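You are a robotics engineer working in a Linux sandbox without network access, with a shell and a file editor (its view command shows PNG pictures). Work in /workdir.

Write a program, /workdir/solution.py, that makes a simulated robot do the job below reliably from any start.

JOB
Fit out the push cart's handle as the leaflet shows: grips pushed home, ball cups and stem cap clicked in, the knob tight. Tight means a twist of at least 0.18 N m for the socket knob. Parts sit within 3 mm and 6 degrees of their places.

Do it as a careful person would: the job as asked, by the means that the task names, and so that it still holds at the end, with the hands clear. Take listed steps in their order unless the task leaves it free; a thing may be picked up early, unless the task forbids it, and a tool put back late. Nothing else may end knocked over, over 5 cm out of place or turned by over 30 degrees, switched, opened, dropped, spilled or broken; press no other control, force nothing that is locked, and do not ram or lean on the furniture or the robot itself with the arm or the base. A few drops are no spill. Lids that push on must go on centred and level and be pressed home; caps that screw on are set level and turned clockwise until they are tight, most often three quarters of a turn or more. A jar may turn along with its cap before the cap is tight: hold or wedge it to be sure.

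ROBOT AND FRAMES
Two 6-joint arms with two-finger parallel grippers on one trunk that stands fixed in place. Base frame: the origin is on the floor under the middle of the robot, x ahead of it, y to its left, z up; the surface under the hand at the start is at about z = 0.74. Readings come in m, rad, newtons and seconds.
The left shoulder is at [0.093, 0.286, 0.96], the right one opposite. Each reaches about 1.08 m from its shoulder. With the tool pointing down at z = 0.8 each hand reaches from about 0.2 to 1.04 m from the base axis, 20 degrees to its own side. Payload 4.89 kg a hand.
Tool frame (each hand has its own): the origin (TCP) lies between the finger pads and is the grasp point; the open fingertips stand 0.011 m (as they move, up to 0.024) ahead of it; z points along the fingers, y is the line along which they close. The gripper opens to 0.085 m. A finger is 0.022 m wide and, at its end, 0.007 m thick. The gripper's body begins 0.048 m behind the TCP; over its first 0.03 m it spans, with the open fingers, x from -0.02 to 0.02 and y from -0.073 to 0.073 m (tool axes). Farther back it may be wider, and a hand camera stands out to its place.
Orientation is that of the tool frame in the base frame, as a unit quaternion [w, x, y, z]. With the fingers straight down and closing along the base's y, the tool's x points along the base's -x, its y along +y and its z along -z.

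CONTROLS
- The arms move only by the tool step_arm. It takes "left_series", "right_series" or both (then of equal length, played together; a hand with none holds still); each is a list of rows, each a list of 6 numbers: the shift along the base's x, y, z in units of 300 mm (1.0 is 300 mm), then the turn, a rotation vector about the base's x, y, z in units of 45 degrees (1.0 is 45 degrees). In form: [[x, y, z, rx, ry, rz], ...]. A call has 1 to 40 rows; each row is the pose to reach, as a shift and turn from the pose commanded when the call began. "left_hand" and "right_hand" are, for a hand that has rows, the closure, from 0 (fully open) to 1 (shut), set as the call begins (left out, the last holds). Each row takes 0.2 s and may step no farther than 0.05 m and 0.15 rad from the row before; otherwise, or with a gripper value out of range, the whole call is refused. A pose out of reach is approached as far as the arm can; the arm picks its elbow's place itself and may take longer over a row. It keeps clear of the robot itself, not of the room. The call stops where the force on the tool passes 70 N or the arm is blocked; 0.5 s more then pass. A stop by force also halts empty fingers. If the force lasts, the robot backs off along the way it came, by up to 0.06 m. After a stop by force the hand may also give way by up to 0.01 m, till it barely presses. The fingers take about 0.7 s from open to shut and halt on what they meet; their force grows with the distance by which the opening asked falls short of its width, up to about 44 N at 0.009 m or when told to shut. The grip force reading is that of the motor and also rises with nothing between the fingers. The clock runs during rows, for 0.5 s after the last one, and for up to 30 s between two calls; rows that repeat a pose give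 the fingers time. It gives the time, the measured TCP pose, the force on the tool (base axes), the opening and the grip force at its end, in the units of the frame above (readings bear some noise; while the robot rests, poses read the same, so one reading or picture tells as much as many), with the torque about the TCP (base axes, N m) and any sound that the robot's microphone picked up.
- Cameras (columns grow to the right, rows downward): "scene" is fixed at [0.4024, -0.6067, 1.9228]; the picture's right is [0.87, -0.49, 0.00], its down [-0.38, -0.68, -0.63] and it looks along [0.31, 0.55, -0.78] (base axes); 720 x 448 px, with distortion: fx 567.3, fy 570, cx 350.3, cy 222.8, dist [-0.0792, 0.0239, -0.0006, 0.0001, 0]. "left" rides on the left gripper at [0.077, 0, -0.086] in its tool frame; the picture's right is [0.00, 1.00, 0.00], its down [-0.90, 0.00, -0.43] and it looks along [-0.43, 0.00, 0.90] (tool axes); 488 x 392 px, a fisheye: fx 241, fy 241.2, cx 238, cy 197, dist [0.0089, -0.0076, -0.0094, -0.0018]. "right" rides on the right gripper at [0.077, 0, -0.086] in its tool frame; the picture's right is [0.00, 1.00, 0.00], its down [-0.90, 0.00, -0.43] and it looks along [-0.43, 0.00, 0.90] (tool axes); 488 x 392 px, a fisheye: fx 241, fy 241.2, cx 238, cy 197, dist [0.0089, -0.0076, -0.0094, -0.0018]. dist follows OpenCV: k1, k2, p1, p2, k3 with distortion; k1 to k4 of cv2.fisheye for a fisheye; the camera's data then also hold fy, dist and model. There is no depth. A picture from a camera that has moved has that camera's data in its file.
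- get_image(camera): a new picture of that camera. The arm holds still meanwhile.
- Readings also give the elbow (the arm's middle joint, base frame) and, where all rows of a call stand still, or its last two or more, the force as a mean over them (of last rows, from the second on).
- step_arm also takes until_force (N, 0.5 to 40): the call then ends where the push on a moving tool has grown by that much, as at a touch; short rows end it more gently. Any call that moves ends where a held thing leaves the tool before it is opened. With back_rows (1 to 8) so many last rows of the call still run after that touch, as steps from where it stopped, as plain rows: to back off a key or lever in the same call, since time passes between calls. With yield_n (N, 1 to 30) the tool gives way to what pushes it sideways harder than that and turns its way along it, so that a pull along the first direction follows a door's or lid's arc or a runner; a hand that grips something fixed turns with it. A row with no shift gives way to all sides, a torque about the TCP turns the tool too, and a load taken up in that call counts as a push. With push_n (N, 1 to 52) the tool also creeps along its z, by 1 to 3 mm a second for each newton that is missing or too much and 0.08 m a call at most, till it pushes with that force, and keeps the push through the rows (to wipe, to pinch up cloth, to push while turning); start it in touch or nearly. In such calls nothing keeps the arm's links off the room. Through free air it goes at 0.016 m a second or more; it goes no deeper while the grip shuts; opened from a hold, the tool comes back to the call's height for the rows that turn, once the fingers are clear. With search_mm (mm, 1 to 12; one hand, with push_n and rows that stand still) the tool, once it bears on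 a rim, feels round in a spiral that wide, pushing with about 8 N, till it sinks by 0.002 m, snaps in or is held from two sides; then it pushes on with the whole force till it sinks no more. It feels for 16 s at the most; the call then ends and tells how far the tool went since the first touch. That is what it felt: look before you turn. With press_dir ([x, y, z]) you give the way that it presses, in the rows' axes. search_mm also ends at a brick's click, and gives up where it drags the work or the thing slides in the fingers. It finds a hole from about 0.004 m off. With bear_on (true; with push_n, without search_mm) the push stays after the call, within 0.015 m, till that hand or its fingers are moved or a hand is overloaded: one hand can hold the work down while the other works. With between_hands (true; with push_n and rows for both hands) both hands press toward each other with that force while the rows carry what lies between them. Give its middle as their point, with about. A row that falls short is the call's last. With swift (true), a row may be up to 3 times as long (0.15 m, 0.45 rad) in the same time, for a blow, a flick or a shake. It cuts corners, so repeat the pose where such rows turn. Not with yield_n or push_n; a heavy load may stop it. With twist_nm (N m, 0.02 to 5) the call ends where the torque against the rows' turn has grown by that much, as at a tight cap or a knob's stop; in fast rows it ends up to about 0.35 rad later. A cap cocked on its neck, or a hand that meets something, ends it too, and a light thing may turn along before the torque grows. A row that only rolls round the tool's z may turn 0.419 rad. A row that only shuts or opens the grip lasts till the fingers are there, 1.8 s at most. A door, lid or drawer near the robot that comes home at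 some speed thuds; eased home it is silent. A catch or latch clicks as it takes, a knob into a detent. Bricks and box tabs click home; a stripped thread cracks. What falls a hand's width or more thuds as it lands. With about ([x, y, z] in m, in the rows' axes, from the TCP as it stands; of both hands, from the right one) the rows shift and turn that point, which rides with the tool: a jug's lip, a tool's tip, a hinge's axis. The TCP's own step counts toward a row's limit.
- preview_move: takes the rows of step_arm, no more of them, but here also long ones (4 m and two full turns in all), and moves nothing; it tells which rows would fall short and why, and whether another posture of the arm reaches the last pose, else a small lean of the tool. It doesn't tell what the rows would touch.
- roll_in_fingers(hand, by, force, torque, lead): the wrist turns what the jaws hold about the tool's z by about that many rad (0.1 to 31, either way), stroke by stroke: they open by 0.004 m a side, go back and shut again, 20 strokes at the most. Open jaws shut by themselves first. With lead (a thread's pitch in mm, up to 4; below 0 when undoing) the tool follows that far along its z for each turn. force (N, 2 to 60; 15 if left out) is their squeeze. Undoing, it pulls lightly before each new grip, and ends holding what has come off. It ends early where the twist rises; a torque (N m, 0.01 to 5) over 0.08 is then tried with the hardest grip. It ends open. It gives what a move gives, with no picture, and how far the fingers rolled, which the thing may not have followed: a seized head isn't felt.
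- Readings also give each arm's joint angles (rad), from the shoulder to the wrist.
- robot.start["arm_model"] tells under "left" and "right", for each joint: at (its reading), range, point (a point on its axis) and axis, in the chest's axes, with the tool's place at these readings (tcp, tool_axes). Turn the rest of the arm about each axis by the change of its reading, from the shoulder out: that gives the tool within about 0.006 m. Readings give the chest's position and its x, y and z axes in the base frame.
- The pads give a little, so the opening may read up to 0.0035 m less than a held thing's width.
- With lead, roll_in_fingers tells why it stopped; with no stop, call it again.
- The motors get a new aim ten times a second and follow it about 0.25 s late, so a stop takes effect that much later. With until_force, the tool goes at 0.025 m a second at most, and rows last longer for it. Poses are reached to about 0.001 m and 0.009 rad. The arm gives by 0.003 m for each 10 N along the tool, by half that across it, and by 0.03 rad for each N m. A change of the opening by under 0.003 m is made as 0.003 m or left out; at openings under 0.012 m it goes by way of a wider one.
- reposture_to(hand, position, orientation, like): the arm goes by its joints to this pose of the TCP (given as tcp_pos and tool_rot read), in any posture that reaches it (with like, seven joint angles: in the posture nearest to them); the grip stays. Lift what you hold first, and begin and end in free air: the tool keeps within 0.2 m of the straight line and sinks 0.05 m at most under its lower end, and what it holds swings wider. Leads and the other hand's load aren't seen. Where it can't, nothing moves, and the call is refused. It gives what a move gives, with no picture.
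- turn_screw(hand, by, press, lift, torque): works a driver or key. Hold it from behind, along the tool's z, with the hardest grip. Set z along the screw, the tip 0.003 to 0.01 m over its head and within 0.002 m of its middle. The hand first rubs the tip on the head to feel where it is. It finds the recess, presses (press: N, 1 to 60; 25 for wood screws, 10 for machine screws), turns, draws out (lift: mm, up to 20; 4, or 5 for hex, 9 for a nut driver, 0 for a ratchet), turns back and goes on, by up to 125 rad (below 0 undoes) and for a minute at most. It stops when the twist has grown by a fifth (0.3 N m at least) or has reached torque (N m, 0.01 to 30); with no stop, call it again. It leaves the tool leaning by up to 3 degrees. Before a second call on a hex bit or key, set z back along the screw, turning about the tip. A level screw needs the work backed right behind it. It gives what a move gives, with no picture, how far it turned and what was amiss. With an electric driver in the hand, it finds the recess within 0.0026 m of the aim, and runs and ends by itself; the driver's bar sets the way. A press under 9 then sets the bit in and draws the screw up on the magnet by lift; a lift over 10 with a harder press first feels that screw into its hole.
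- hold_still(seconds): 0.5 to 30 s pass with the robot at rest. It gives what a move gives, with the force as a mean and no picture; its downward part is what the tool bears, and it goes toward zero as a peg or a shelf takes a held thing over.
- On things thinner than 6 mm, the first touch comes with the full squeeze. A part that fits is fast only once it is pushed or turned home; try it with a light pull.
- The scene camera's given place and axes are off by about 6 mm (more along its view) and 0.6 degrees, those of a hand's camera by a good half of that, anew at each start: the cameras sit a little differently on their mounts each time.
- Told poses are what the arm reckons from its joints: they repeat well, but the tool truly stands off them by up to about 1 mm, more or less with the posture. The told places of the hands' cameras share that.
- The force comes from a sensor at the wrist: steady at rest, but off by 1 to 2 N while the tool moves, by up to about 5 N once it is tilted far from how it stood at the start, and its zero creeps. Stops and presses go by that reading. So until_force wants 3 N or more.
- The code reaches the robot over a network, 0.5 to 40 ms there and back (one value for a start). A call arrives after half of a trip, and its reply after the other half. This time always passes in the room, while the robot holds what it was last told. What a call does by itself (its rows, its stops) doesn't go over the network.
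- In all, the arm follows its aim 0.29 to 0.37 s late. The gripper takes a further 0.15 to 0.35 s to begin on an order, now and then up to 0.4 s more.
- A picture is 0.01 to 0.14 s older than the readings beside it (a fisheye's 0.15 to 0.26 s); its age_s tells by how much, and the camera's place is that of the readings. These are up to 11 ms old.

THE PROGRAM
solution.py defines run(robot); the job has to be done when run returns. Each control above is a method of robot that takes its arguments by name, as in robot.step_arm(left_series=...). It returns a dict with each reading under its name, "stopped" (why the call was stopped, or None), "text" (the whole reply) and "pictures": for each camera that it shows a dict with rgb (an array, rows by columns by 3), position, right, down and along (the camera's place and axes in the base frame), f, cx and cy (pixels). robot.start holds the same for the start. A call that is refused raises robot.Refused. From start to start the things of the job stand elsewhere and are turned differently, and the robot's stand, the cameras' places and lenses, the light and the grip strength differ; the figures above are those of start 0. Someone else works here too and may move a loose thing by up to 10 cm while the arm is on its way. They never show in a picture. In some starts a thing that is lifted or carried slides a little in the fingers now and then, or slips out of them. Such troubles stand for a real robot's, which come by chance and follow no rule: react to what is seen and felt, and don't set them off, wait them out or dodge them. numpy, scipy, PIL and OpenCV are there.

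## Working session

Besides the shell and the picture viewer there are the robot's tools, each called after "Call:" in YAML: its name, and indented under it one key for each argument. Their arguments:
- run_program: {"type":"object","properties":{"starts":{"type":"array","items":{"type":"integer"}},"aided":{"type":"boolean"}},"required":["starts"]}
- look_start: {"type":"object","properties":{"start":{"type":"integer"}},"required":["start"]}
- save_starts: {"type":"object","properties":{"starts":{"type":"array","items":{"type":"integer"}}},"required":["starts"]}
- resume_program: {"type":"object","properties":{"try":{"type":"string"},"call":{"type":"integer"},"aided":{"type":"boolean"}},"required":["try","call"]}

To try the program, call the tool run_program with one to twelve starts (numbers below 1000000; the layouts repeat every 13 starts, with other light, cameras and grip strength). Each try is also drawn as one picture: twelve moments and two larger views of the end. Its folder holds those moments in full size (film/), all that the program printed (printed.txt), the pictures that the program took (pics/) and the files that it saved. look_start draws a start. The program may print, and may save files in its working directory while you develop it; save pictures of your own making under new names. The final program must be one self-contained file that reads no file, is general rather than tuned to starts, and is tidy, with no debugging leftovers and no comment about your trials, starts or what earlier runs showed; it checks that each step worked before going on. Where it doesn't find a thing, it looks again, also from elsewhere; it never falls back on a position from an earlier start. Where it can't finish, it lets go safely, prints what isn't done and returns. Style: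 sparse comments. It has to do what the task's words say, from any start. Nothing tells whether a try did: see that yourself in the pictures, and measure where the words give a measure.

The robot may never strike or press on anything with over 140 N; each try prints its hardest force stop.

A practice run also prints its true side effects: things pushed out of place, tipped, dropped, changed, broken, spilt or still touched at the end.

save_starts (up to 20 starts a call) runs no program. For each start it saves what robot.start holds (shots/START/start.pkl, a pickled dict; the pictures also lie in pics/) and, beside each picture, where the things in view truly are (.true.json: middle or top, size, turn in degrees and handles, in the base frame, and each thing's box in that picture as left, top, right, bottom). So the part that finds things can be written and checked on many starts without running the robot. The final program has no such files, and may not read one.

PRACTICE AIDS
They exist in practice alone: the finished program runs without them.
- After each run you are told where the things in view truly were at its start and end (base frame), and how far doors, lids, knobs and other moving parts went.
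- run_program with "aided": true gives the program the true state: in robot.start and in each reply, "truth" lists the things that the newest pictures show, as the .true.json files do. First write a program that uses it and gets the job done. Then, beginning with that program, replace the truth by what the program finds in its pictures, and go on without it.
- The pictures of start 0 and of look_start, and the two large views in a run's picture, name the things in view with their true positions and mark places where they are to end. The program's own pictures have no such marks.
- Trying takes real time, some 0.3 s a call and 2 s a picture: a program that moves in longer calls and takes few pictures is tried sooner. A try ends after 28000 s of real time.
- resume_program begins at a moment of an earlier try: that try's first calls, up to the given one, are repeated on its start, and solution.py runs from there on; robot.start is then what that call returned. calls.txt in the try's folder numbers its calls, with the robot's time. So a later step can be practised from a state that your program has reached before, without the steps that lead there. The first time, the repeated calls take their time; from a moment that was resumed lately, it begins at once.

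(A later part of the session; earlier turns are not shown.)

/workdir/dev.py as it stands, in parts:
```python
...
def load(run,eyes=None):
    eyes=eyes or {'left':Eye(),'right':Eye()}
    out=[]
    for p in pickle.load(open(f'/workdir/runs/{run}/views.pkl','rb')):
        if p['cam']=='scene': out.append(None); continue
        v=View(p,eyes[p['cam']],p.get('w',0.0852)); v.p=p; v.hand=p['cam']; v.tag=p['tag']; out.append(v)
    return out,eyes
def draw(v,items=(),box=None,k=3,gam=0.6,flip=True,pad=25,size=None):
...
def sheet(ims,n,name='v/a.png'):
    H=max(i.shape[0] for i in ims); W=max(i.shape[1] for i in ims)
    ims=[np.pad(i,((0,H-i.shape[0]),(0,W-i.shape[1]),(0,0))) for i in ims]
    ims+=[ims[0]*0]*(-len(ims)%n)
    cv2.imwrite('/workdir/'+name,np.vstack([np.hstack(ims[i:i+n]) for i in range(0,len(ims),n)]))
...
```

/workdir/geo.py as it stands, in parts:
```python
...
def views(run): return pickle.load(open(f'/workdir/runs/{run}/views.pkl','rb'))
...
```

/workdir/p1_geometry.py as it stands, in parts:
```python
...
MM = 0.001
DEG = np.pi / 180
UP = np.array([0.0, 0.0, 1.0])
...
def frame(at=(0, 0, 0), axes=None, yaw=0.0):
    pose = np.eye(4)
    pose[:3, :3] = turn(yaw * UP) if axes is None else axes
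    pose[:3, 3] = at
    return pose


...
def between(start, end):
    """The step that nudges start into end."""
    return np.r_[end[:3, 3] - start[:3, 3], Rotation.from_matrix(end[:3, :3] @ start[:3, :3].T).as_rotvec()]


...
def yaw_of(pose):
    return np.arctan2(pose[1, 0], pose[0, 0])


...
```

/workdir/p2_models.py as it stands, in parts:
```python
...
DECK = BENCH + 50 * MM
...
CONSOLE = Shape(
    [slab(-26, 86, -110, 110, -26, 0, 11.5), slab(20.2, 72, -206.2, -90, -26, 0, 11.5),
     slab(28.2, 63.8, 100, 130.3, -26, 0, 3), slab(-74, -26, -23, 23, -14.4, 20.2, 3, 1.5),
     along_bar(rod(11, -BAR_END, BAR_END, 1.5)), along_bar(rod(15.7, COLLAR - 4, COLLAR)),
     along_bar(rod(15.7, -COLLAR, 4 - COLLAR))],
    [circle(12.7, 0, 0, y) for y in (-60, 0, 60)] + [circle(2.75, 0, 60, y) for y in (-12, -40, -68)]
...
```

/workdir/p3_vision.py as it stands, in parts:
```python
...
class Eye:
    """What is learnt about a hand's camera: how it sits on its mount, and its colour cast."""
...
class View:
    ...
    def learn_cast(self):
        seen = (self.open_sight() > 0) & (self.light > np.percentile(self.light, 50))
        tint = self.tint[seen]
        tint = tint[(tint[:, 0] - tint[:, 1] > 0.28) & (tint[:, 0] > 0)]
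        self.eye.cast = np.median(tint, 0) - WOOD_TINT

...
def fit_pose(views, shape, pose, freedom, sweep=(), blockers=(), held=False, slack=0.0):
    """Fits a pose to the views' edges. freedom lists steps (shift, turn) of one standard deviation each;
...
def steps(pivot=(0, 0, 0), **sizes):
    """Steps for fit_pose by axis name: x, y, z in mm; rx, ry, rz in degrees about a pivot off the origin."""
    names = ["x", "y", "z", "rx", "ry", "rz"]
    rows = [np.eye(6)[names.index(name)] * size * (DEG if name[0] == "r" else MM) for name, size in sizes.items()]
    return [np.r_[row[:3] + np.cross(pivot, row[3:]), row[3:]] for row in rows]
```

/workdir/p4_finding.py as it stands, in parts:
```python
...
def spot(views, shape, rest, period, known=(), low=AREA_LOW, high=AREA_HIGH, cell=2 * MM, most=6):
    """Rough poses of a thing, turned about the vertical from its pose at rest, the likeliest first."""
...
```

```bash
cd /workdir && for s in 26 28 29 30 31 34; do echo "## $s"; awk '/^STATE.*(golf tee)/{p=1} /^STATE.*pencil/{p=0} p' runs/018_start$s/log.txt | grep -E "seated|TRUE|inspected|first touch|held|TROUBLE" | cut -c1-150 | head -24; done
```

```text
## 26
   > held [-0.42 -0.07  0.11  3.35 -5.68  0.  ] 0.83
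   > TRUE slide [-0.0, -0.0, 0.0] tilt 0 pitch 25
   > first touch True 0.75 [-0.4  -0.08 -0.76  5.84  1.46  0.55]
   > seated [  0.86   0.64   0.11 -26.12   2.39   0.  ] 0.35 0.91
   > inspected golf tee [0.8689, 0.0779, 0.7939] 3 ([0.8688, 0.079, 0.7966], 3) ('TRUE', ([0.869, 0.079, 0.795], 3))
   > TRUE [0.869, 0.079, 0.795] -110.0 3
   > held [ 0.08  0.36 -0.08 -3.97  2.86  0.  ] 0.89
   > TRUE slide [1.0, -0.0, -0.0] tilt 2 pitch 27
   > first touch True 1.4 [-0.05 -0.11 -1.42  3.51 -3.61 -3.59]
   > seated [ 0.88 -0.25  0.    2.86  9.85  0.  ] 0.32 0.59
   > inspected golf tee [0.8688, 0.0498, 0.7938] 3 ([0.8691, 0.0487, 0.7961], 4) ('TRUE', ([0.87, 0.049, 0.795], 3))
   > TRUE [0.87, 0.049, 0.795] 25.0 3
   > held [ 0.19  0.5  -0.08 -5.09  3.78 -0.  ] 0.89
   > TRUE slide [1.0, -0.0, -0.0] tilt 2 pitch 27
   > first touch True 0.89 [-0.2  -0.03 -0.88 -0.43  5.85 -3.54]
   > seated [ 0.36  0.23  0.03 -4.23  2.81 -0.  ] 0.23 0.5
   > inspected golf tee [0.8685, 0.0216, 0.7939] 3 ([0.8686, 0.0228, 0.7963], 5) ('TRUE', ([0.869, 0.023, 0.795], 4))
   > TRUE [0.869, 0.023, 0.795] 25.0 4
## 28
   > TROUBLE test drop
   > inspected golf tee [0.8582, -0.1193, 0.746] 3 ([0.8727, -0.1358, 0.7436], 86) ('TRUE', ([0.874, -0.136, 0.743], 86))
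   > refound golf tee [0.8727, -0.1358, 0.7436] 86 TRUE ([0.874, -0.136, 0.743], 86)
   > held [ 0.23  0.04 -0.06  3.76  4.29  0.  ] 0.9
   > TRUE slide [-0.0, -0.0, -1.0] tilt 2 pitch 16
   > first touch True 1.21 [-0.38 -0.39 -1.2   5.66  4.56 -3.36]
   > seated [  1.38   0.83   0.13 -19.25  16.94   0.  ] 0.3 0.91
   > inspected golf tee [0.8684, 0.0781, 0.7933] 3 ([0.8702, 0.0801, 0.7965], 3) ('TRUE', ([0.87, 0.078, 0.795], 4))
   > TRUE [0.87, 0.078, 0.795] -27.0 4
   > held [ 0.3  -0.4  -0.1   5.6   4.63 -0.  ] 0.89
   > TRUE slide [0.0, -1.0, 1.0] tilt 2 pitch 27
   > first touch True 1.46 [-0.52 -0.21 -1.45 -1.49  0.98  0.16]
   > seated [ 0.19  0.53  0.05 -7.64  4.16  0.  ] 0.32 0.59
   > inspected golf tee [0.8679, 0.0502, 0.7933] 3 ([0.8686, 0.0515, 0.7966], 7) ('TRUE', ([0.869, 0.051, 0.795], 5))
   > TROUBLE the golf tee does not sit in its place
   > held [-0.06  0.6   0.03 -8.28 -0.43  0.  ] 0.84
   > TRUE slide [-1.0, -0.0, 1.0] tilt 1 pitch 12
   > first touch True 1.31 [-0.52  0.05 -1.32 -1.21 -0.02 -0.6 ]
   > seated [ 0.57 -1.21  0.09 16.41 14.84 -0.  ] 0.9 0.87
   > TRUE [0.87, 0.049, 0.795] 2.0 2
## 29
   > held [-0.25  0.8   0.02 -1.85 -2.93 -0.  ] 0.9
   > TRUE slide [0.0, 0.0, -0.0] tilt 1 pitch 16
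   > first touch True 0.14 [ 0.28 -0.25 -0.12 -4.95  4.43  7.13]
   > seated [-0.04  0.3   0.01 -5.26 -1.06  0.  ] 0.31 0.91
   > inspected golf tee [0.8681, 0.0776, 0.7943] 3 ([0.8674, 0.0783, 0.7955], 0) ('TRUE', ([0.868, 0.078, 0.795], 0))
   > TRUE [0.868, 0.078, 0.795] -112.0 0
   > held [-0.39  0.75  0.11 -1.36 -5.78  0.  ] 0.85
   > TRUE slide [0.0, -1.0, 0.0] tilt 0 pitch 25
   > first touch True 0.52 [-0.22 -0.3  -0.51 -1.06  1.63 -1.24]
   > seated [  0.67   1.04   0.12 -12.72  16.79  -0.  ] 0.12 0.81
   > inspected golf tee [0.8677, 0.0494, 0.7942] 3 ([0.8686, 0.0499, 0.7958], 4) ('TRUE', ([0.87, 0.05, 0.795], 3))
   > TRUE [0.87, 0.05, 0.795] -88.0 3
   > held [ 0.28 -0.05 -0.05  6.27  4.05  0.  ] 0.82
   > TRUE slide [1.0, -1.0, 0.0] tilt 2 pitch 16
   > first touch True 1.13 [ 0.14  0.26 -1.12 -1.8  -1.2  -0.58]
   > seated [ 0.31  0.43  0.04 -7.86  1.31 -0.  ] 0.21 0.88
   > inspected golf tee [0.8674, 0.0216, 0.7943] 3 ([0.8677, 0.0219, 0.7958], 1) ('TRUE', ([0.869, 0.021, 0.795], 1))
   > TRUE [0.869, 0.021, 0.795] 24.0 1
## 30
   > held [ -0.13   1.12   0.01 -10.05  -2.39   0.  ] 0.92
   > TRUE slide [-0.0, 1.0, 0.0] tilt 1 pitch 16
   > first touch True 1.38 [-0.53  0.07 -1.37 -1.21  1.7  -0.28]
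   > seated [  1.37   0.48   0.11 -13.19  17.56   0.  ] 0.41 0.94
   > TRUE [0.87, 0.078, 0.795] -104.0 4
   > held [ 0.04 -0.2   0.01  6.5   0.66 -0.  ] 0.9
   > TRUE slide [-0.0, -0.0, 0.0] tilt 1 pitch 25
   > first touch True 0.82 [-0.2  -0.35 -0.81 -2.15 -1.75 -4.31]
   > seated [  0.51   0.93   0.11 -13.18  10.13   0.  ] 0.31 0.75
   > inspected golf tee [0.8686, 0.0495, 0.7939] 3 ([0.8703, 0.0533, 0.797], 5) ('TRUE', ([0.869, 0.051, 0.795], 2))
   > TROUBLE the golf tee does not sit in its place
   > inspected golf tee [0.8673, 0.0533, 0.797] 3 ([0.8687, 0.0499, 0.7969], 2) ('TRUE', ([0.869, 0.051, 0.795], 2))
   > refound golf tee [0.8687, 0.0499, 0.7969] 2 TRUE ([0.869, 0.051, 0.795], 2)
   > held [ 0.09 -0.9  -0.01  9.45  0.63  0.  ] 0.9
   > TRUE slide [1.0, 1.0, 1.0] tilt 1 pitch 15
   > first touch True 1.46 [-0.23  0.55 -1.48 -5.43 -0.82  0.3 ]
   > seated [ -0.37  -0.91   0.06  16.01 -14.85   0.  ] 0.91 0.97
   > TRUE [0.868, 0.05, 0.795] -95.0 2
   > held [-0.17  0.17  0.05  2.86 -3.08  0.  ] 0.83
   > TRUE slide [-0.0, 0.0, 0.0] tilt 1 pitch 15
   > first touch True 1.04 [-0.33  0.16 -1.03 -2.13 -4.77 -3.06]
   > seated [  0.38   1.18   0.1  -18.5    2.9   -0.  ] 0.29 0.84
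   > inspected golf tee [0.8685, 0.0213, 0.794] 3 ([0.8682, 0.0222, 0.797], 3) ('TRUE', ([0.869, 0.023, 0.795], 3))
   > TRUE [0.869, 0.023, 0.795] -87.0 3
## 31
   > held [-0.29  0.35  0.05  0.92 -3.26 -0.  ] 0.89
   > TRUE slide [ 2. -0. -1.] tilt 0 pitch 25
   > first touch True 0.53 [ 0.1   0.1  -0.51 -2.53  3.61  1.55]
   > seated [ 0.06  0.18  0.01 -4.72 -0.48 -0.  ] 0.06 0.94
   > inspected golf tee [0.8697, 0.0786, 0.7948] 3 ([0.8698, 0.0778, 0.7968], 1) ('TRUE', ([0.869, 0.078, 0.795], 1))
   > TRUE [0.869, 0.078, 0.795] -120.0 1
   > held [-0.18  0.12  0.01  3.36 -1.14 -0.  ] 0.83
   > TRUE slide [1.0, 0.0, -1.0] tilt 0 pitch 25
   > first touch True 0.1 [-0.2  -0.06 -0.08 -3.7  -0.66  5.34]
   > seated [ 0.2   0.22  0.03 -4.56 -0.79 -0.  ] 0.21 0.53
   > inspected golf tee [0.8693, 0.0505, 0.7947] 3 ([0.8698, 0.0502, 0.7966], 4) ('TRUE', ([0.869, 0.05, 0.795], 2))
   > TRUE [0.869, 0.05, 0.795] -76.0 2
   > held [-0.4  -0.17  0.05  3.49 -4.82  0.  ] 0.82
   > TRUE slide [1.0, 0.0, -1.0] tilt 1 pitch 14
   > first touch True 0.02 [-0.3  -0.55 -0.03  3.79  0.51  3.11]
   > seated [ 0.46  0.27  0.03 -6.26  0.82  0.  ] 0.1 0.9
   > inspected golf tee [0.8692, 0.0224, 0.7947] 3 ([0.87, 0.0212, 0.7964], 1) ('TRUE', ([0.869, 0.021, 0.795], 0))
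   > TRUE [0.869, 0.021, 0.795] -87.0 0
## 34
   > held [-0.23 -0.19  0.06  5.65 -3.75  0.  ] 0.86
   > TRUE slide [-2. -0.  0.] tilt 0 pitch 16
   > first touch True 2.08 [-0.11 -0.18 -2.07  2.07  4.41 -3.36]
   > seated [ 0.91  0.25  0.07 -9.6   9.85 -0.  ] 0.03 0.94
   > inspected golf tee [0.8682, 0.0779, 0.7929] 3 ([0.8697, 0.079, 0.7968], 2) ('TRUE', ([0.87, 0.078, 0.795], 2))
   > TRUE [0.87, 0.078, 0.795] -112.0 2
   > held [ 0.15 -1.34 -0.   15.99  1.31 -0.  ] 0.7
   > TRUE slide [-1. -2.  1.] tilt 3 pitch 27
   > first touch True 2.35 [-0.39  0.22 -2.33 -2.84  5.85  1.06]
   > seated [ -0.17   0.05   0.    -2.57 -11.77  -0.  ] 0.16 0.53
   > inspected golf tee [0.8675, 0.0495, 0.7929] 3 ([0.868, 0.051, 0.7963], 5) ('TRUE', ([0.868, 0.051, 0.795], 4))
   > TRUE [0.868, 0.051, 0.795] 23.0 4
   > TROUBLE test drop
   > inspected golf tee [0.9045, -0.0634, 0.772] 3 ([0.9041, -0.0632, 0.767], 180) ('TRUE', ([0.905, -0.063, 0.767], 180))
   > refound golf tee [0.9041, -0.0632, 0.767] 180 TRUE ([0.905, -0.063, 0.767], 180)
```

```bash
cd /workdir && ls runs/018_start26 | tr '\n' ' ' | cut -c1-2500
```

```text
calls.txt d026_take.jpg d032_aim.jpg d041_gap.jpg d044_take.jpg d050_aim.jpg d060_gap.jpg d063_take.jpg d084_inspect0.jpg d084_inspect1.jpg d084_inspect2.jpg d086_take.jpg d092_aim.jpg d099_done.jpg d101_take.jpg d121_inspect0.jpg d121_inspect1.jpg d121_inspect2.jpg d123_take.jpg d129_aim.jpg d137_done.jpg d139_take.jpg d145_aim.jpg d151_done.jpg d153_take.jpg d159_aim.jpg d167_done.jpg d169_take.jpg d176_aim.jpg d181_done.jpg d183_take.jpg d203_inspect0.jpg d203_inspect1.jpg d203_inspect2.jpg d205_take.jpg d211_aim.jpg d216_done.jpg d218_take.jpg d224_down.jpg d230_take.jpg d236_aim.jpg d243_done.jpg d245_take.jpg d252_aim.jpg d259_done.jpg d262_take.jpg d268_aim.jpg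 d276_done.jpg d283_inspect0.jpg d283_inspect1.jpg d283_inspect2.jpg d286_take.jpg d292_aim.jpg d300_done.jpg d308_inspect0.jpg d308_inspect1.jpg d308_inspect2.jpg d311_take.jpg d317_aim.jpg d325_done.jpg d332_inspect0.jpg d332_inspect1.jpg d332_inspect2.jpg d335_take.jpg d341_aim.jpg d350_done.jpg d352_take.jpg d358_aim.jpg d365_done.jpg d368_take.jpg d374_aim.jpg d383_done.jpg d386_take.jpg d393_aim.jpg d398_done.jpg d400_take.jpg d406_aim.jpg d527_take.jpg d548_inspect0.jpg d548_inspect1.jpg d548_inspect2.jpg d556_inspect0.jpg d556_inspect1.jpg d556_inspect2.jpg d559_take.jpg d565_down.jpg d584_inspect0.jpg d584_inspect1.jpg d584_inspect2.jpg d592_inspect0.jpg d592_inspect1.jpg d592_inspect2.jpg d594_take.jpg d601_take.jpg d608_take.jpg d617_take.jpg d625_take.jpg d632_take.jpg d641_take.jpg d650_take.jpg d657_take.jpg d664_take.jpg film film.png log.txt notes.pkl pics printed.txt solution.py state023.pkl state041.pkl state060.pkl state099.pkl state137.pkl state151.pkl state167.pkl state181.pkl state216.pkl state243.pkl state259.pkl state283.pkl state308.pkl state332.pkl state350.pkl state365.pkl state383.pkl state398.pkl state525.pkl state671.pkl views.pkl 
```

```bash
cd /workdir && python3 - <<'E'
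import cv2,numpy as np
fs=['runs/018_start26/d276_done.jpg','runs/018_start26/d300_done.jpg','runs/018_start26/d325_done.jpg','runs/018_start26/d308_inspect0.jpg','runs/018_start26/d308_inspect1.jpg','runs/018_start26/d308_inspect2.jpg']
ims=[cv2.imread(f)[190:590,290:690] for f in fs]
cv2.imwrite('v/a.png',np.vstack([np.hstack(ims[:3]),np.hstack(ims[3:])]))
E
grep -h -B0 -A0 "seated" runs/01[345]_start*/log.txt | wc -l; for d in runs/01[3-5]_start*; do awk '/^STATE.*(golf tee)/{p=1} /^STATE.*pencil/{p=0} p' $d/log.txt | grep seated | awk '{print $(NF-1)"/"$NF}' | tr '\n' ' '; done; diff <(sed -n '/def confirm/,/def advance/p' old/v016/p7_job.py) <(sed -n '/def confirm/,/def advance/p' p7_job.py); diff <(sed -n '/def filling/,/def learn/p' old/v016/p3_vision.py) <(sed -n '/def filling/,/def learn/p' p3_vision.py)
```

```text
161
0.47/0.47 0.37/0.84 0.24/0.54 0.0/0.9 0.04/0.88 0.0/0.62 0.06/0.45 0.02/0.5 0.02/0.45 0.08/0.91 0.2/0.53 0.02/0.47 0.57/0.95 0.91/0.85 0.66/0.88 11,13c11,13
<         pose = self.inspect(part, carry(goal, kind.shape.middle))
<         if pose is not None and not (pose[2, 2] > 0 and in_place(kind, pose, goal)):
<             part.pose, part.strayed = pose, True
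---
>         pose = self.inspect(part, carry(goal, kind.shape.middle), [goal])
>         if pose is None or part.kind is not BALLS and pose[2, 2] < 0 or not in_place(kind, pose, goal):
>             part.pose, part.lost, part.strayed = goal if pose is None else pose, pose is None, True
15,17d14
<         if pose is None and support < 0.3:
<             part.lost = True
<             raise Trouble(f"the {kind.name} is not in its place")
```

View /workdir/v/a.png

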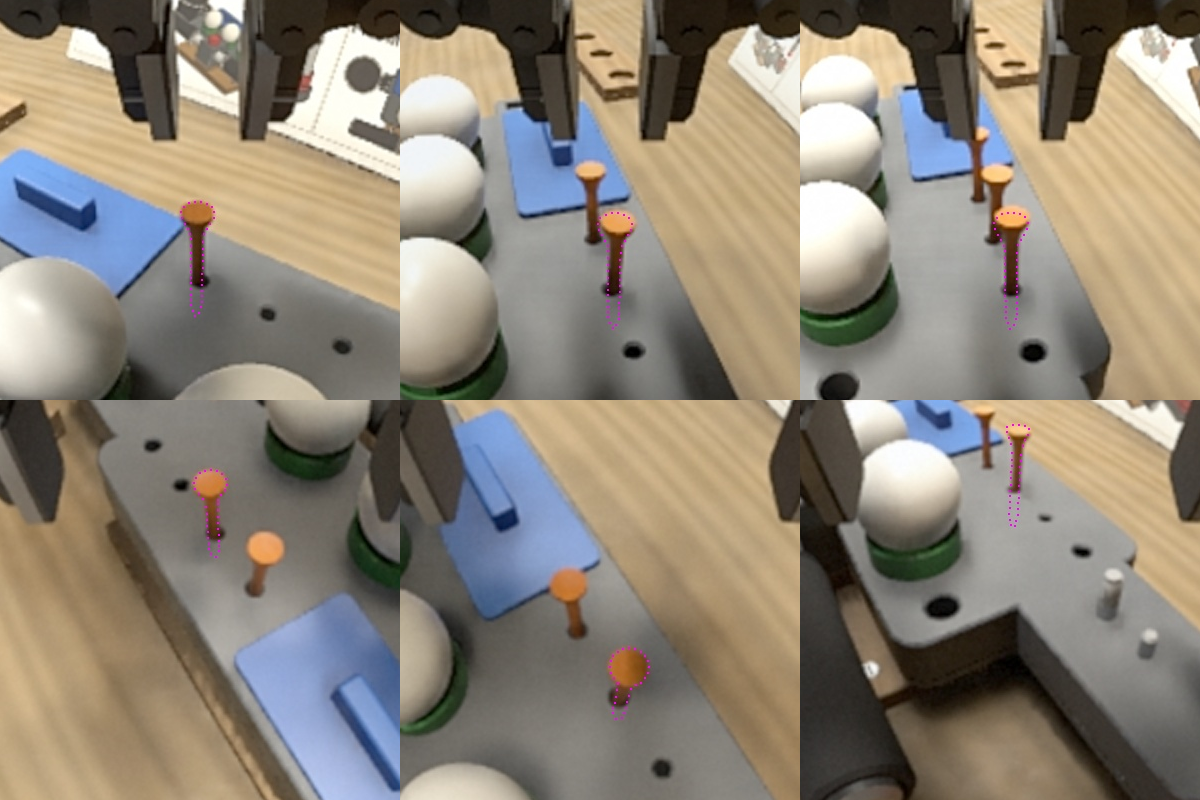

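```bash
cd /workdir && awk '/^STATE.*(golf tee)/{p=1} /^STATE.*pencil/{p=0} p' runs/018_start25/log.txt | cut -c1-170 | head -60; grep -n "console\b" runs/018_start25/log.txt | awk 'NR%6==1' | cut -c1-90 | head -30
```

```text
STATE 405 golf tee
   > ===== golf tee right 6.6 1.05 [-15, -15]
406 l 12  t 856.0 [0.6186, 0.4597, 0.9993] F [0.9, -0.2, 0.6] M [0.02, 0.12, 0.02] w 0.0159 0.1
407 r 14 {right_hand: 0.68} t 859.5 [0.9171, -0.0865, 0.8398] F [0.8, -1.3, -0.1] M [0.15, 0.09, 0.1] w 0.0274 0.0
408 look right
   > sighted golf tee [-2.77  3.52 -0.   41.86 33.35  0.  ] 0.94
409 r 1  t 860.4 [0.917, -0.0857, 0.8339] F [0.3, -1.0, 0.4] M [0.12, 0.02, 0.08] w 0.0274 0.0
410 r 3 {until_force: 6} t 861.9 [0.917, -0.0853, 0.8094] F [0.3, -0.7, -0.2] M [0.08, 0.02, 0.08] w 0.0274 0.1
411 r 1 {right_hand: 1.0} t 863.3 [0.917, -0.0853, 0.8096] F [0.4, -0.6, 0.0] M [0.07, 0.02, 0.08] w 0.0107 38.0
   > grasp miss [-0.08  0.    0.12  3.22  0.57 -0.67] 0.0107
412 r 3  t 864.5 [0.917, -0.0855, 0.8335] F [1.0, -0.1, -0.6] M [0.02, 0.11, 0.05] w 0.0107 38.0
413 r 21  t 869.7 [0.8701, 0.0725, 0.8662] F [0.4, -1.3, -0.5] M [0.17, 0.01, 0.09] w 0.0107 37.2
414 look right
   > held [  0.03   0.14   0.   -10.54  -1.29  -0.  ] 0.82
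   > TRUE slide [ 3.  1. -1.] tilt 3 pitch 15
   > console [-1.18  1.76 -0.2   0.    0.    0.  ] 0.53
415 r 2  t 870.9 [0.8695, 0.0731, 0.8566] F [0.5, -0.5, -0.5] M [0.07, 0.05, 0.08] w 0.0107 38.2
416 r 1  t 871.7 [0.869, 0.0752, 0.8568] F [0.7, -0.9, 0.0] M [0.12, 0.08, 0.08] w 0.0107 38.1
417 r 1  t 872.5 [0.8691, 0.074, 0.857] F [0.8, -1.3, -0.1] M [0.16, 0.09, 0.09] w 0.0107 37.9
418 r 5 {until_force: 3} t 873.7 [0.8687, 0.0738, 0.8545] F [0.3, -0.6, -0.2] M [0.09, -0.01, 0.07] w 0.0107 37.6
   | stopped in row 3 (right hand): touch
   > first touch True 22.47 [  0.25   0.38 -22.47  -2.26   2.     6.37]
419 r 2  t 874.7 [0.8684, 0.0736, 0.8624] F [0.7, -1.2, -0.8] M [0.17, 0.06, 0.08] w 0.0107 37.9
420 r 3  t 875.9 [0.8698, 0.0729, 0.8659] F [0.7, -1.4, -1.1] M [0.2, 0.04, 0.08] w 0.0107 37.9
421 look right
   > held [ 0.09  0.14 -0.01 -7.69 -0.31 -0.  ] 0.92
   > TRUE slide [ 3.  1. -0.] tilt 2 pitch 15
   > console [-1.37  2.14 -0.17  0.    0.    0.  ] 0.54
422 r 2  t 877.1 [0.8706, 0.0754, 0.8569] F [0.5, -0.4, -0.3] M [0.06, 0.05, 0.06] w 0.0107 37.6
423 r 1  t 878.0 [0.87, 0.0751, 0.8567] F [0.1, -0.4, -0.8] M [0.06, -0.02, 0.06] w 0.0107 38.2
424 r 5 {until_force: 3} t 879.3 [0.8704, 0.0754, 0.8541] F [0.4, -0.1, 0.4] M [0.08, 0.1, 0.06] w 0.0107 37.7
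   | stopped in row 4 (right hand): touch
   > first touch True 22.21 [ -0.22  -0.11 -22.21  -1.2   -0.36  -5.24]
425 r 2  t 880.3 [0.8704, 0.0754, 0.862] F [0.5, -0.1, -0.7] M [0.01, 0.03, 0.03] w 0.0107 37.7
426 r 3  t 881.5 [0.8696, 0.0722, 0.8661] F [0.2, 0.0, -0.9] M [0.0, -0.01, 0.04] w 0.0107 37.5
427 look right
   > held [ 0.16  0.11 -0.02 -3.82  1.48  0.  ] 0.9
   > TRUE slide [ 3.  1. -1.] tilt 2 pitch 15
   > console [-1.27  1.77 -0.19  0.    0.    0.  ] 0.51
428 r 2  t 882.7 [0.8674, 0.0741, 0.8571] F [0.5, -0.4, -0.1] M [0.06, 0.05, 0.05] w 0.0107 37.7
429 r 5 {until_force: 3} t 884.3 [0.8669, 0.0739, 0.8546] F [1.2, -0.5, 0.0] M [0.07, 0.13, 0.07] w 0.0107 37.8
   | stopped in row 5 (right hand): touch
   > first touch True 22.18 [  0.11  -0.05 -22.17  -1.82   2.89   1.34]
430 r 2  t 885.3 [0.8671, 0.074, 0.8628] F [1.1, -0.8, -0.7] M [0.11, 0.12, 0.07] w 0.0107 37.8
431 r 3  t 886.5 [0.8694, 0.0724, 0.8661] F [0.3, -0.5, -0.7] M [0.07, 0.01, 0.05] w 0.0107 38.3
432 look right
   > held [ 0.24  0.06 -0.05 -2.44  3.51 -0.  ] 0.9
   > TRUE slide [ 3.  1. -0.] tilt 2 pitch 15
   > console [-1.36  1.75 -0.14  0.    0.    0.  ] 0.51
433 r 3  t 887.9 [0.8689, 0.0762, 0.8569] F [0.5, -1.2, 0.7] M [0.15, 0.08, 0.09] w 0.0107 37.6
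434 r 1  t 888.7 [0.8679, 0.076, 0.8572] F [0.9, -0.7, 0.0] M [0.1, 0.11, 0.07] w 0.0107 37.7
435 r 5 {until_force: 3} t 890.2 [0.8678, 0.0759, 0.8546] F [1.2, -0.9, 0.4] M [0.15, 0.14, 0.09] w 0.0107 37.5
   | stopped in row 5 (right hand): touch
   > first touch True 22.35 [  0.2    0.08 -22.34  -2.96   3.14  -4.04]
436 r 2  t 891.2 [0.8678, 0.0759, 0.8622] F [0.9, -1.5, -0.7] M [0.2, 0.07, 0.09] w 0.0107 37.5
437 r 3  t 892.4 [0.8697, 0.073, 0.8664] F [0.5, -0.4, -0.6] M [0.04, 0.04, 0.04] w 0.0107 38.2
438 look right
   > held [ 0.09  0.01 -0.02 -1.13  1.43  0.  ] 0.9
   > TRUE slide [ 3.  1. -1.] tilt 3 pitch 15
   > console [-1.15  1.71 -0.15  0.    0.    0.  ] 0.49
107:   > console [0. 0. 0. 0. 0. 0.] 0.0
406:   > console [ 0.15 -0.04  0.1   0.    0.    0.  ] 0.88
760:   > console [-1.36  1.75 -0.14  0.    0.    0.  ] 0.51
848:   > console [-1.34  1.95 -0.16  0.    0.    0.  ] 0.51
950:   > console [-1.2   1.57 -0.13  0.    0.    0.  ] 0.55
1298:   > console [-1.37  1.38 -0.07  0.    0.    0.  ] 0.51
1409:   > console [-1.56  1.87 -0.05  0.    0.    0.  ] 0.46
1527:   > console [-1.94  0.72 -0.07  0.    0.    0.  ] 0.41
1666:   > console [-1.23 -0.13 -0.12  0.    0.    0.  ] 0.52
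2237:   > console [ 0.9  -0.4   0.01  0.    0.    0.  ] 0.53
```

```bash
cd /workdir && awk '/^STATE.*(foam grip)/{p=1} /^STATE.*cap/{p=0} p' runs/018_start33/log.txt | grep -E "gap|pushed|TRUE|touch|=====|held|GAVE" | cut -c1-150 | head -60; ls runs/018_start33/*gap*
```

```text
   > ===== aside drink holder left 15.0 [0.662, 0.4699, 0.7401] [0, 0] 0
   > held [0.13 0.04 0.06 0.16 0.56 3.44] 0.89
   > TRUE slide [1.0, -0.0, 0.0] tilt 0 pitch 1
   | stopped in row 7 (left hand): touch
   > ===== foam grip left 15.0 0.67 [0, 0]
   > held [ 0.03  0.19 -1.36 -0.09  1.02  4.09] 0.83
   > TRUE slide [1.0, 1.0, -1.0] tilt 0 pitch 1
   | stopped in row 4 (left hand): touch
   > first touch True 100.43 [   0.73 -100.43   -0.17    0.24   -0.93   -3.43]
   | stopped in row 6 (left hand): touch
   > pushed 0.77
   > gap 0.2 0.97
   > TRUE [0.753, 0.196, 0.791] 90.0 1
   > ===== aside umbrella tube right 15.0 [0.7768, -0.2554, 0.74] [0, 0] 0
   > held [0.11 0.17 0.02 0.87 0.21 0.  ] 0.83
   > TRUE slide [0.0, 0.0, 0.0] tilt 0 pitch 0
   | stopped in row 7 (right hand): touch
   > ===== foam grip right 11.9 1.61 [15, 15]
   > inspected foam grip [0.7041, -0.1051, 0.7565] 3 ([0.7041, -0.1043, 0.7567], 0) ('TRUE', ([0.703, -0.104, 0.756], 0))
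   > refound foam grip [0.7041, -0.1043, 0.7567] 0 TRUE ([0.703, -0.104, 0.756], 0)
   > ===== foam grip right 15.0 0.71 [0, 0]
   > held [-0.06  0.28 -0.04  0.05 -0.26 -2.1 ] 0.75
   > TRUE slide [-0.0, 0.0, 0.0] tilt 1 pitch 0
   | stopped in row 4 (right hand): touch
   > first touch True 100.59 [ -0.85 100.58  -0.39   0.37  -6.02  -0.43]
   | stopped in row 6 (right hand): touch
   > pushed 0.67
   > gap 2.5 0.83
   > pushed -2.89
   > gap 2.4 0.86
   | stopped in row 4 (right hand): touch
   > pushed 2.21
   > gap 2.7 0.86
   > GAVE UP a foam grip does not go home
runs/018_start33/d054_gap.jpg
runs/018_start33/d108_gap.jpg
runs/018_start33/d114_gap.jpg
runs/018_start33/d120_gap.jpg
```

```bash
cd /workdir && grep -h "calibration" runs/018_start*/log.txt | cut -c1-150; grep -n "console\b\|=====" runs/018_start25/log.txt | head -24| cut -c1-100; python3 - <<'E'
import cv2,numpy as np
fs=['runs/018_start25/d414_aim.jpg','runs/018_start33/d108_gap.jpg']
ims=[cv2.imread(f)[60:760,140:840] for f in fs]
cv2.imwrite('v/a.png',np.hstack(ims))
E
```

```text
   > calibration left [0.8082, 0.0901, 0.7899] 0.13231104902254656 [ 0.26  1.45 -0.41 -3.32  1.25  1.04]
   > calibration right [0.8084, 0.0889, 0.7887] 0.12418392182138327 [ 0.85  1.72  2.87 -5.37  5.62  2.61]
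   > calibration left [0.8083, 0.0899, 0.7895] 0.13281557337283093 [-0.48  2.65 -2.28 -3.47  7.45 -7.87]
   > calibration right [0.8084, 0.0893, 0.7895] 0.13363729110459938 [ 0.19  0.22 -7.82  0.82 -6.73  2.  ]
   > calibration left [0.8099, 0.0906, 0.7897] 0.12378619920617615 [ 1.85  2.45  3.96  0.62 -0.52 -4.72]
   > calibration right [0.813, 0.0869, 0.7898] 0.17122089618748773 [ 5.12  6.94 -1.01  1.74 -1.75 24.9 ]
   > calibration left [0.8086, 0.0899, 0.7901] 0.14816280768972417 [ 3.73  0.3  -4.1   1.21 -5.04  5.71]
   > calibration right [0.8086, 0.0897, 0.7888] 0.120539346584606 [ 0.16 -1.92 -2.99 -0.62 -0.58 -1.12]
   > calibration left [0.809, 0.0892, 0.7882] 0.14506707665883467 [-0.66  3.88 -1.65 -1.39 -1.29 -3.57]
   > calibration right [0.81, 0.09, 0.7891] 0.12143465101350012 [ 1.49 -0.25  1.19 -4.5   5.46  1.73]
   > calibration left [0.8094, 0.0908, 0.7898] 0.13647080120283545 [ 0.06  0.55  6.31  2.49  5.26 -1.67]
   > calibration right [0.808, 0.0898, 0.7883] 0.11537183259223073 [ 1.99 -0.76 -4.37  0.66  1.47  0.77]
   > calibration left [0.808, 0.0905, 0.7894] 0.14832298762231047 [ 5.55  2.21 -5.91 -2.63  0.44  0.98]
   > calibration right [0.8075, 0.0895, 0.7893] 0.12073807311106977 [ 3.5   0.24 -3.51 -3.05 -1.9  -2.43]
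   > calibration left [0.8085, 0.0897, 0.79] 0.14131089174616984 [-0.58  0.26  3.4  -0.98  2.71  3.56]
   > calibration right [0.8086, 0.0892, 0.7889] 0.11706390951167821 [ 4.08 -0.95 -5.66  1.25 -2.43  2.97]
   > calibration left [0.8098, 0.0897, 0.7901] 0.13271111726919 [ 0.15  1.81  3.38  6.91  4.19 -0.74]
   > calibration right [0.8094, 0.0904, 0.7897] 0.11541316788049989 [-0.49  0.07 -6.44 -3.11  7.28 -6.06]
   > calibration left [0.809, 0.0904, 0.7899] 0.1367038926535128 [-2.6   1.74  7.28  3.12  3.22 -1.83]
   > calibration right [0.8085, 0.0899, 0.7881] 0.1184322203758811 [-0.95  1.97  0.15  5.26 -1.17 -3.84]
   > calibration left [0.8095, 0.0891, 0.7896] 0.13637238371372132 [-1.72  4.02  7.84 -0.67  3.11  2.36]
   > calibration right [0.8094, 0.0895, 0.7888] 0.1238468559683885 [ 1.25 -0.71  7.92 -5.52  1.53 -7.82]
   > calibration left [0.8091, 0.0906, 0.7899] 0.13209633691557976 [-0.74 -0.19  1.96  5.16  5.   -4.99]
   > calibration right [0.8078, 0.0894, 0.7879] 0.12868862895339955 [-0.27 -0.68 -0.23 -7.91  1.03  4.98]
29:   > ===== aside drink holder left 15.0 [0.857, 0.384, 0.74] [0, 0] 0
48:   > ===== foam grip left 8.6 0.76 [0, 0]
92:   > ===== foam grip left 15.0 0.65 [0, 0]
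107:   > console [0. 0. 0. 0. 0. 0.] 0.0
123:   > ===== aside foam grip left 4.0 [0.6557, 0.021, 0.7567] [0, 0] 0
142:   > ===== foam grip right 15.0 0.62 [0, 0]
188:   > ===== foam grip right 10.7 0.7 [0, 0]
201:   > console [0. 0. 0. 0. 0. 0.] 0.0
220:   > ===== stem cap left 15.0 1.21 [0, 0]
264:   > ===== stem cap left 15.0 1.21 [0, 0]
277:   > console [ 0.42 -0.2   0.1   0.    0.    0.  ] 0.8
294:   > ===== ball cup left 15.0 1.26 [0, 0]
308:   > console [ 0.23 -0.06  0.19  0.    0.    0.  ] 0.9
329:   > ===== ball cup left 12.7 1.42 [0, 0]
341:   > console [ 0.35 -0.    0.    0.    0.    0.  ] 0.92
358:   > ===== ball cup left 15.0 1.55 [0, 0]
370:   > console [ 0.64 -0.43  0.19  0.    0.    0.  ] 0.88
393:   > ===== golf ball left 10.0 0.46 [0, 0]
406:   > console [ 0.15 -0.04  0.1   0.    0.    0.  ] 0.88
419:   > ===== golf ball left 10.0 0.47 [0, 0]
534:   > ===== golf ball left 10.0 0.32 [0, 0]
548:   > console [0.4  0.17 0.16 0.   0.   0.  ] 0.92
681:   > ===== lid left 15.0 1.11 [0, 0]
696:   > console [ 0.   -0.34  0.03  0.    0.    0.  ] 0.8
```

View /workdir/v/a.png

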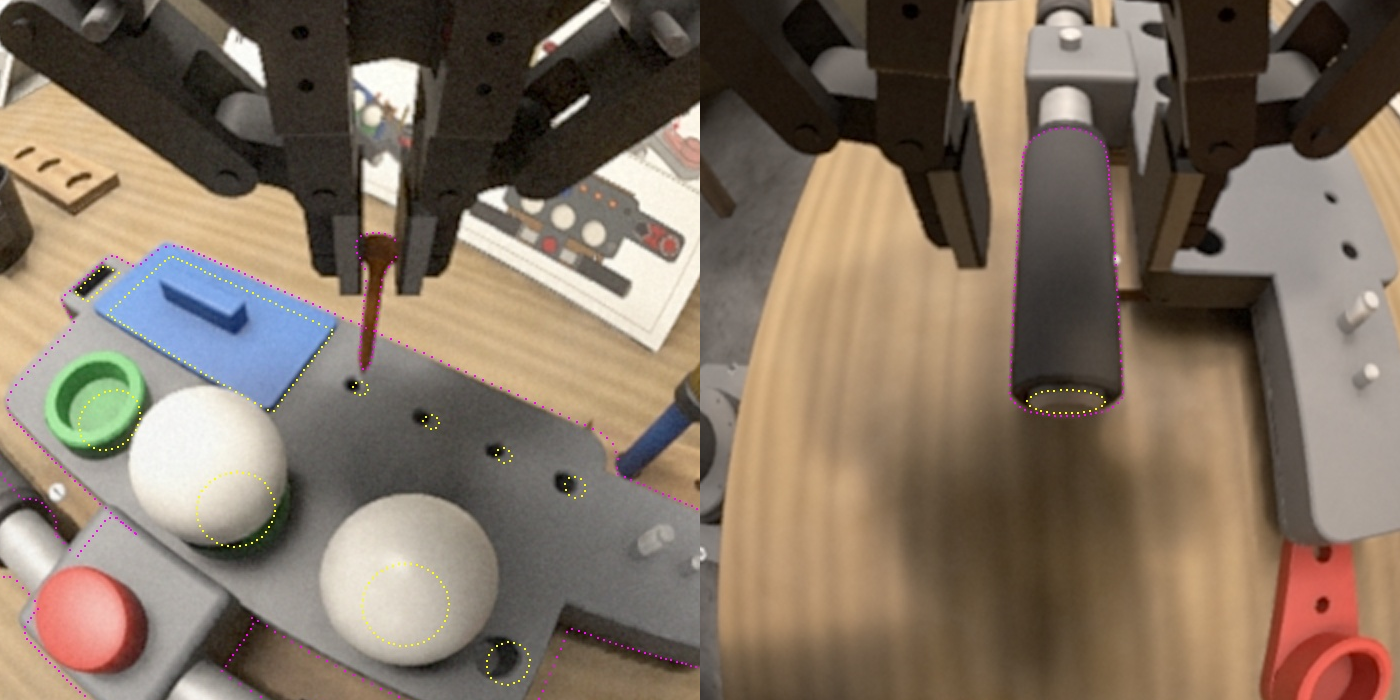

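```bash
cd /workdir && head -24 runs/018_start25/log.txt | cut -c1-120; cat > t51.py <<'E'
exec(open('dev.py').read())
def log(*a): print('   >',*a)
def survey_views(run):
    raw=pickle.load(open(f'runs/{run}/views.pkl','rb'))[:14]
    eyes={'left':Eye(),'right':Eye()}; V=[]
    for p in raw:
        v=View(p,eyes[p['cam']],p['w']); v.hand=p['cam']; v.tag=p['tag']; V.append(v)
        if v.eye.cast is None: v.learn_cast()
    return V
def split(V):
    L=[v for v in V[2:8] if v.hand=='left']; Rr=[v for v in V[8:14] if v.hand=='right']
    return L,Rr
if __name__=='__main__':
    V=survey_views('018_start25')
    rough=spot(V[:2],CONSOLE,frame(DECK*UP,yaw=-45*DEG),90*DEG,cell=4*MM,most=1)[0][0]
    print(rough[:3,3],yaw_of(rough)/DEG)
    ims=[]
    for own in split(V):
        for v in own:
            p,s=fit_pose([v],CONSOLE,rough,steps(x=1,y=1,rz=0.3,z=3,rx=0.4,ry=0.4),(18,18,12))
            print(v.hand,v.tag,p[:3,3],between(frame(p[:3,3]),p)[3:]/DEG,round(s,2))
            if v.hand=='right': ims.append(cv2.resize(draw(v,[(CONSOLE,p)],k=2),None,fx=.7,fy=.7,interpolation=cv2.INTER_AREA))
    sheet(ims,2)
E
python3 t51.py
```

```text
1 l 17 {left_hand: 0.0, right_hand: 0.0} t 4.0 [0.7993, 0.4009, 0.97] F [1.1, -0.4, 1.0] M [0.05, 0.17, 0.0] w 0.0851 0.
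2 look left
3 look right
4 l 10 {left_hand: 0.0, right_hand: 0.0} t 7.2 [0.8391, 0.1217, 0.8999] F [0.6, 0.4, 0.8] M [-0.08, 0.11, 0.01] w 0.0851
5 look left
6 look right
7 l 13 {left_hand: 0.0, right_hand: 0.0} t 10.4 [0.8389, 0.1123, 0.8898] F [0.3, -0.6, 0.4] M [0.07, 0.06, 0.02] w 0.085
8 look left
9 look right
10 l 15 {left_hand: 0.0, right_hand: 0.0} t 14.1 [0.8786, 0.1114, 0.8894] F [0.7, -0.7, -0.8] M [0.09, 0.04, 0.0] w 0.08
11 look left
12 l 16 {left_hand: 0.0, right_hand: 0.0} t 17.9 [0.8012, 0.193, 0.8899] F [1.4, -0.3, -0.1] M [0.02, 0.19, 0.02] w 0.08
13 look left
   > calibration left [0.8099, 0.0906, 0.7897] 0.12378619920617615 [ 1.85  2.45  3.96  0.62 -0.52 -4.72]
14 l 14 {left_hand: 0.0, right_hand: 0.0} t 23.5 [0.9191, 0.4197, 0.9194] F [1.0, -1.3, -0.2] M [0.17, 0.12, 0.06] w 0.0
15 look right
16 look left
17 l 13 {left_hand: 0.0, right_hand: 0.0} t 26.8 [0.7194, 0.3797, 0.9301] F [1.4, 0.1, 0.1] M [-0.02, 0.21, 0.0] w 0.085
18 look right
19 look left
20 l 15 {left_hand: 0.0, right_hand: 0.0} t 30.4 [0.7194, 0.3797, 0.9301] F [1.4, 0.0, 0.1] M [-0.01, 0.21, 0.01] w 0.08
21 look right
22 l 16 {left_hand: 0.0, right_hand: 0.0} t 34.3 [0.7194, 0.3797, 0.9301] F [1.0, -0.1, 0.7] M [0.0, 0.14, 0.02] w 0.085
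23 look right
[0.808 0.084 0.79 ] -2.0281653651882587
left 5 [0.8059 0.0892 0.792 ] [ 0.1398 -0.1362 -0.1985] 0.81
left 8 [0.8077 0.0942 0.7921] [-0.0172 -0.1861 -0.1968] 0.81
left 11 [0.8051 0.0903 0.79  ] [ 0.1292 -0.0975 -0.1261] 0.93
left 13 [0.8097 0.0866 0.7917] [-0.1242 -0.107  -0.3097] 0.9
right 15 [0.8069 0.0799 0.7876] [-0.7984  0.2713 -0.118 ] 0.47
right 18 [0.8172 0.079  0.7893] [-0.397  -0.0264 -0.2518] 0.43
right 21 [0.8071 0.0746 0.7894] [0.0279 0.2731 0.0156] 0.43
right 23 [0.8021 0.0883 0.7841] [-0.0756 -0.0438 -0.0018] 0.58
```

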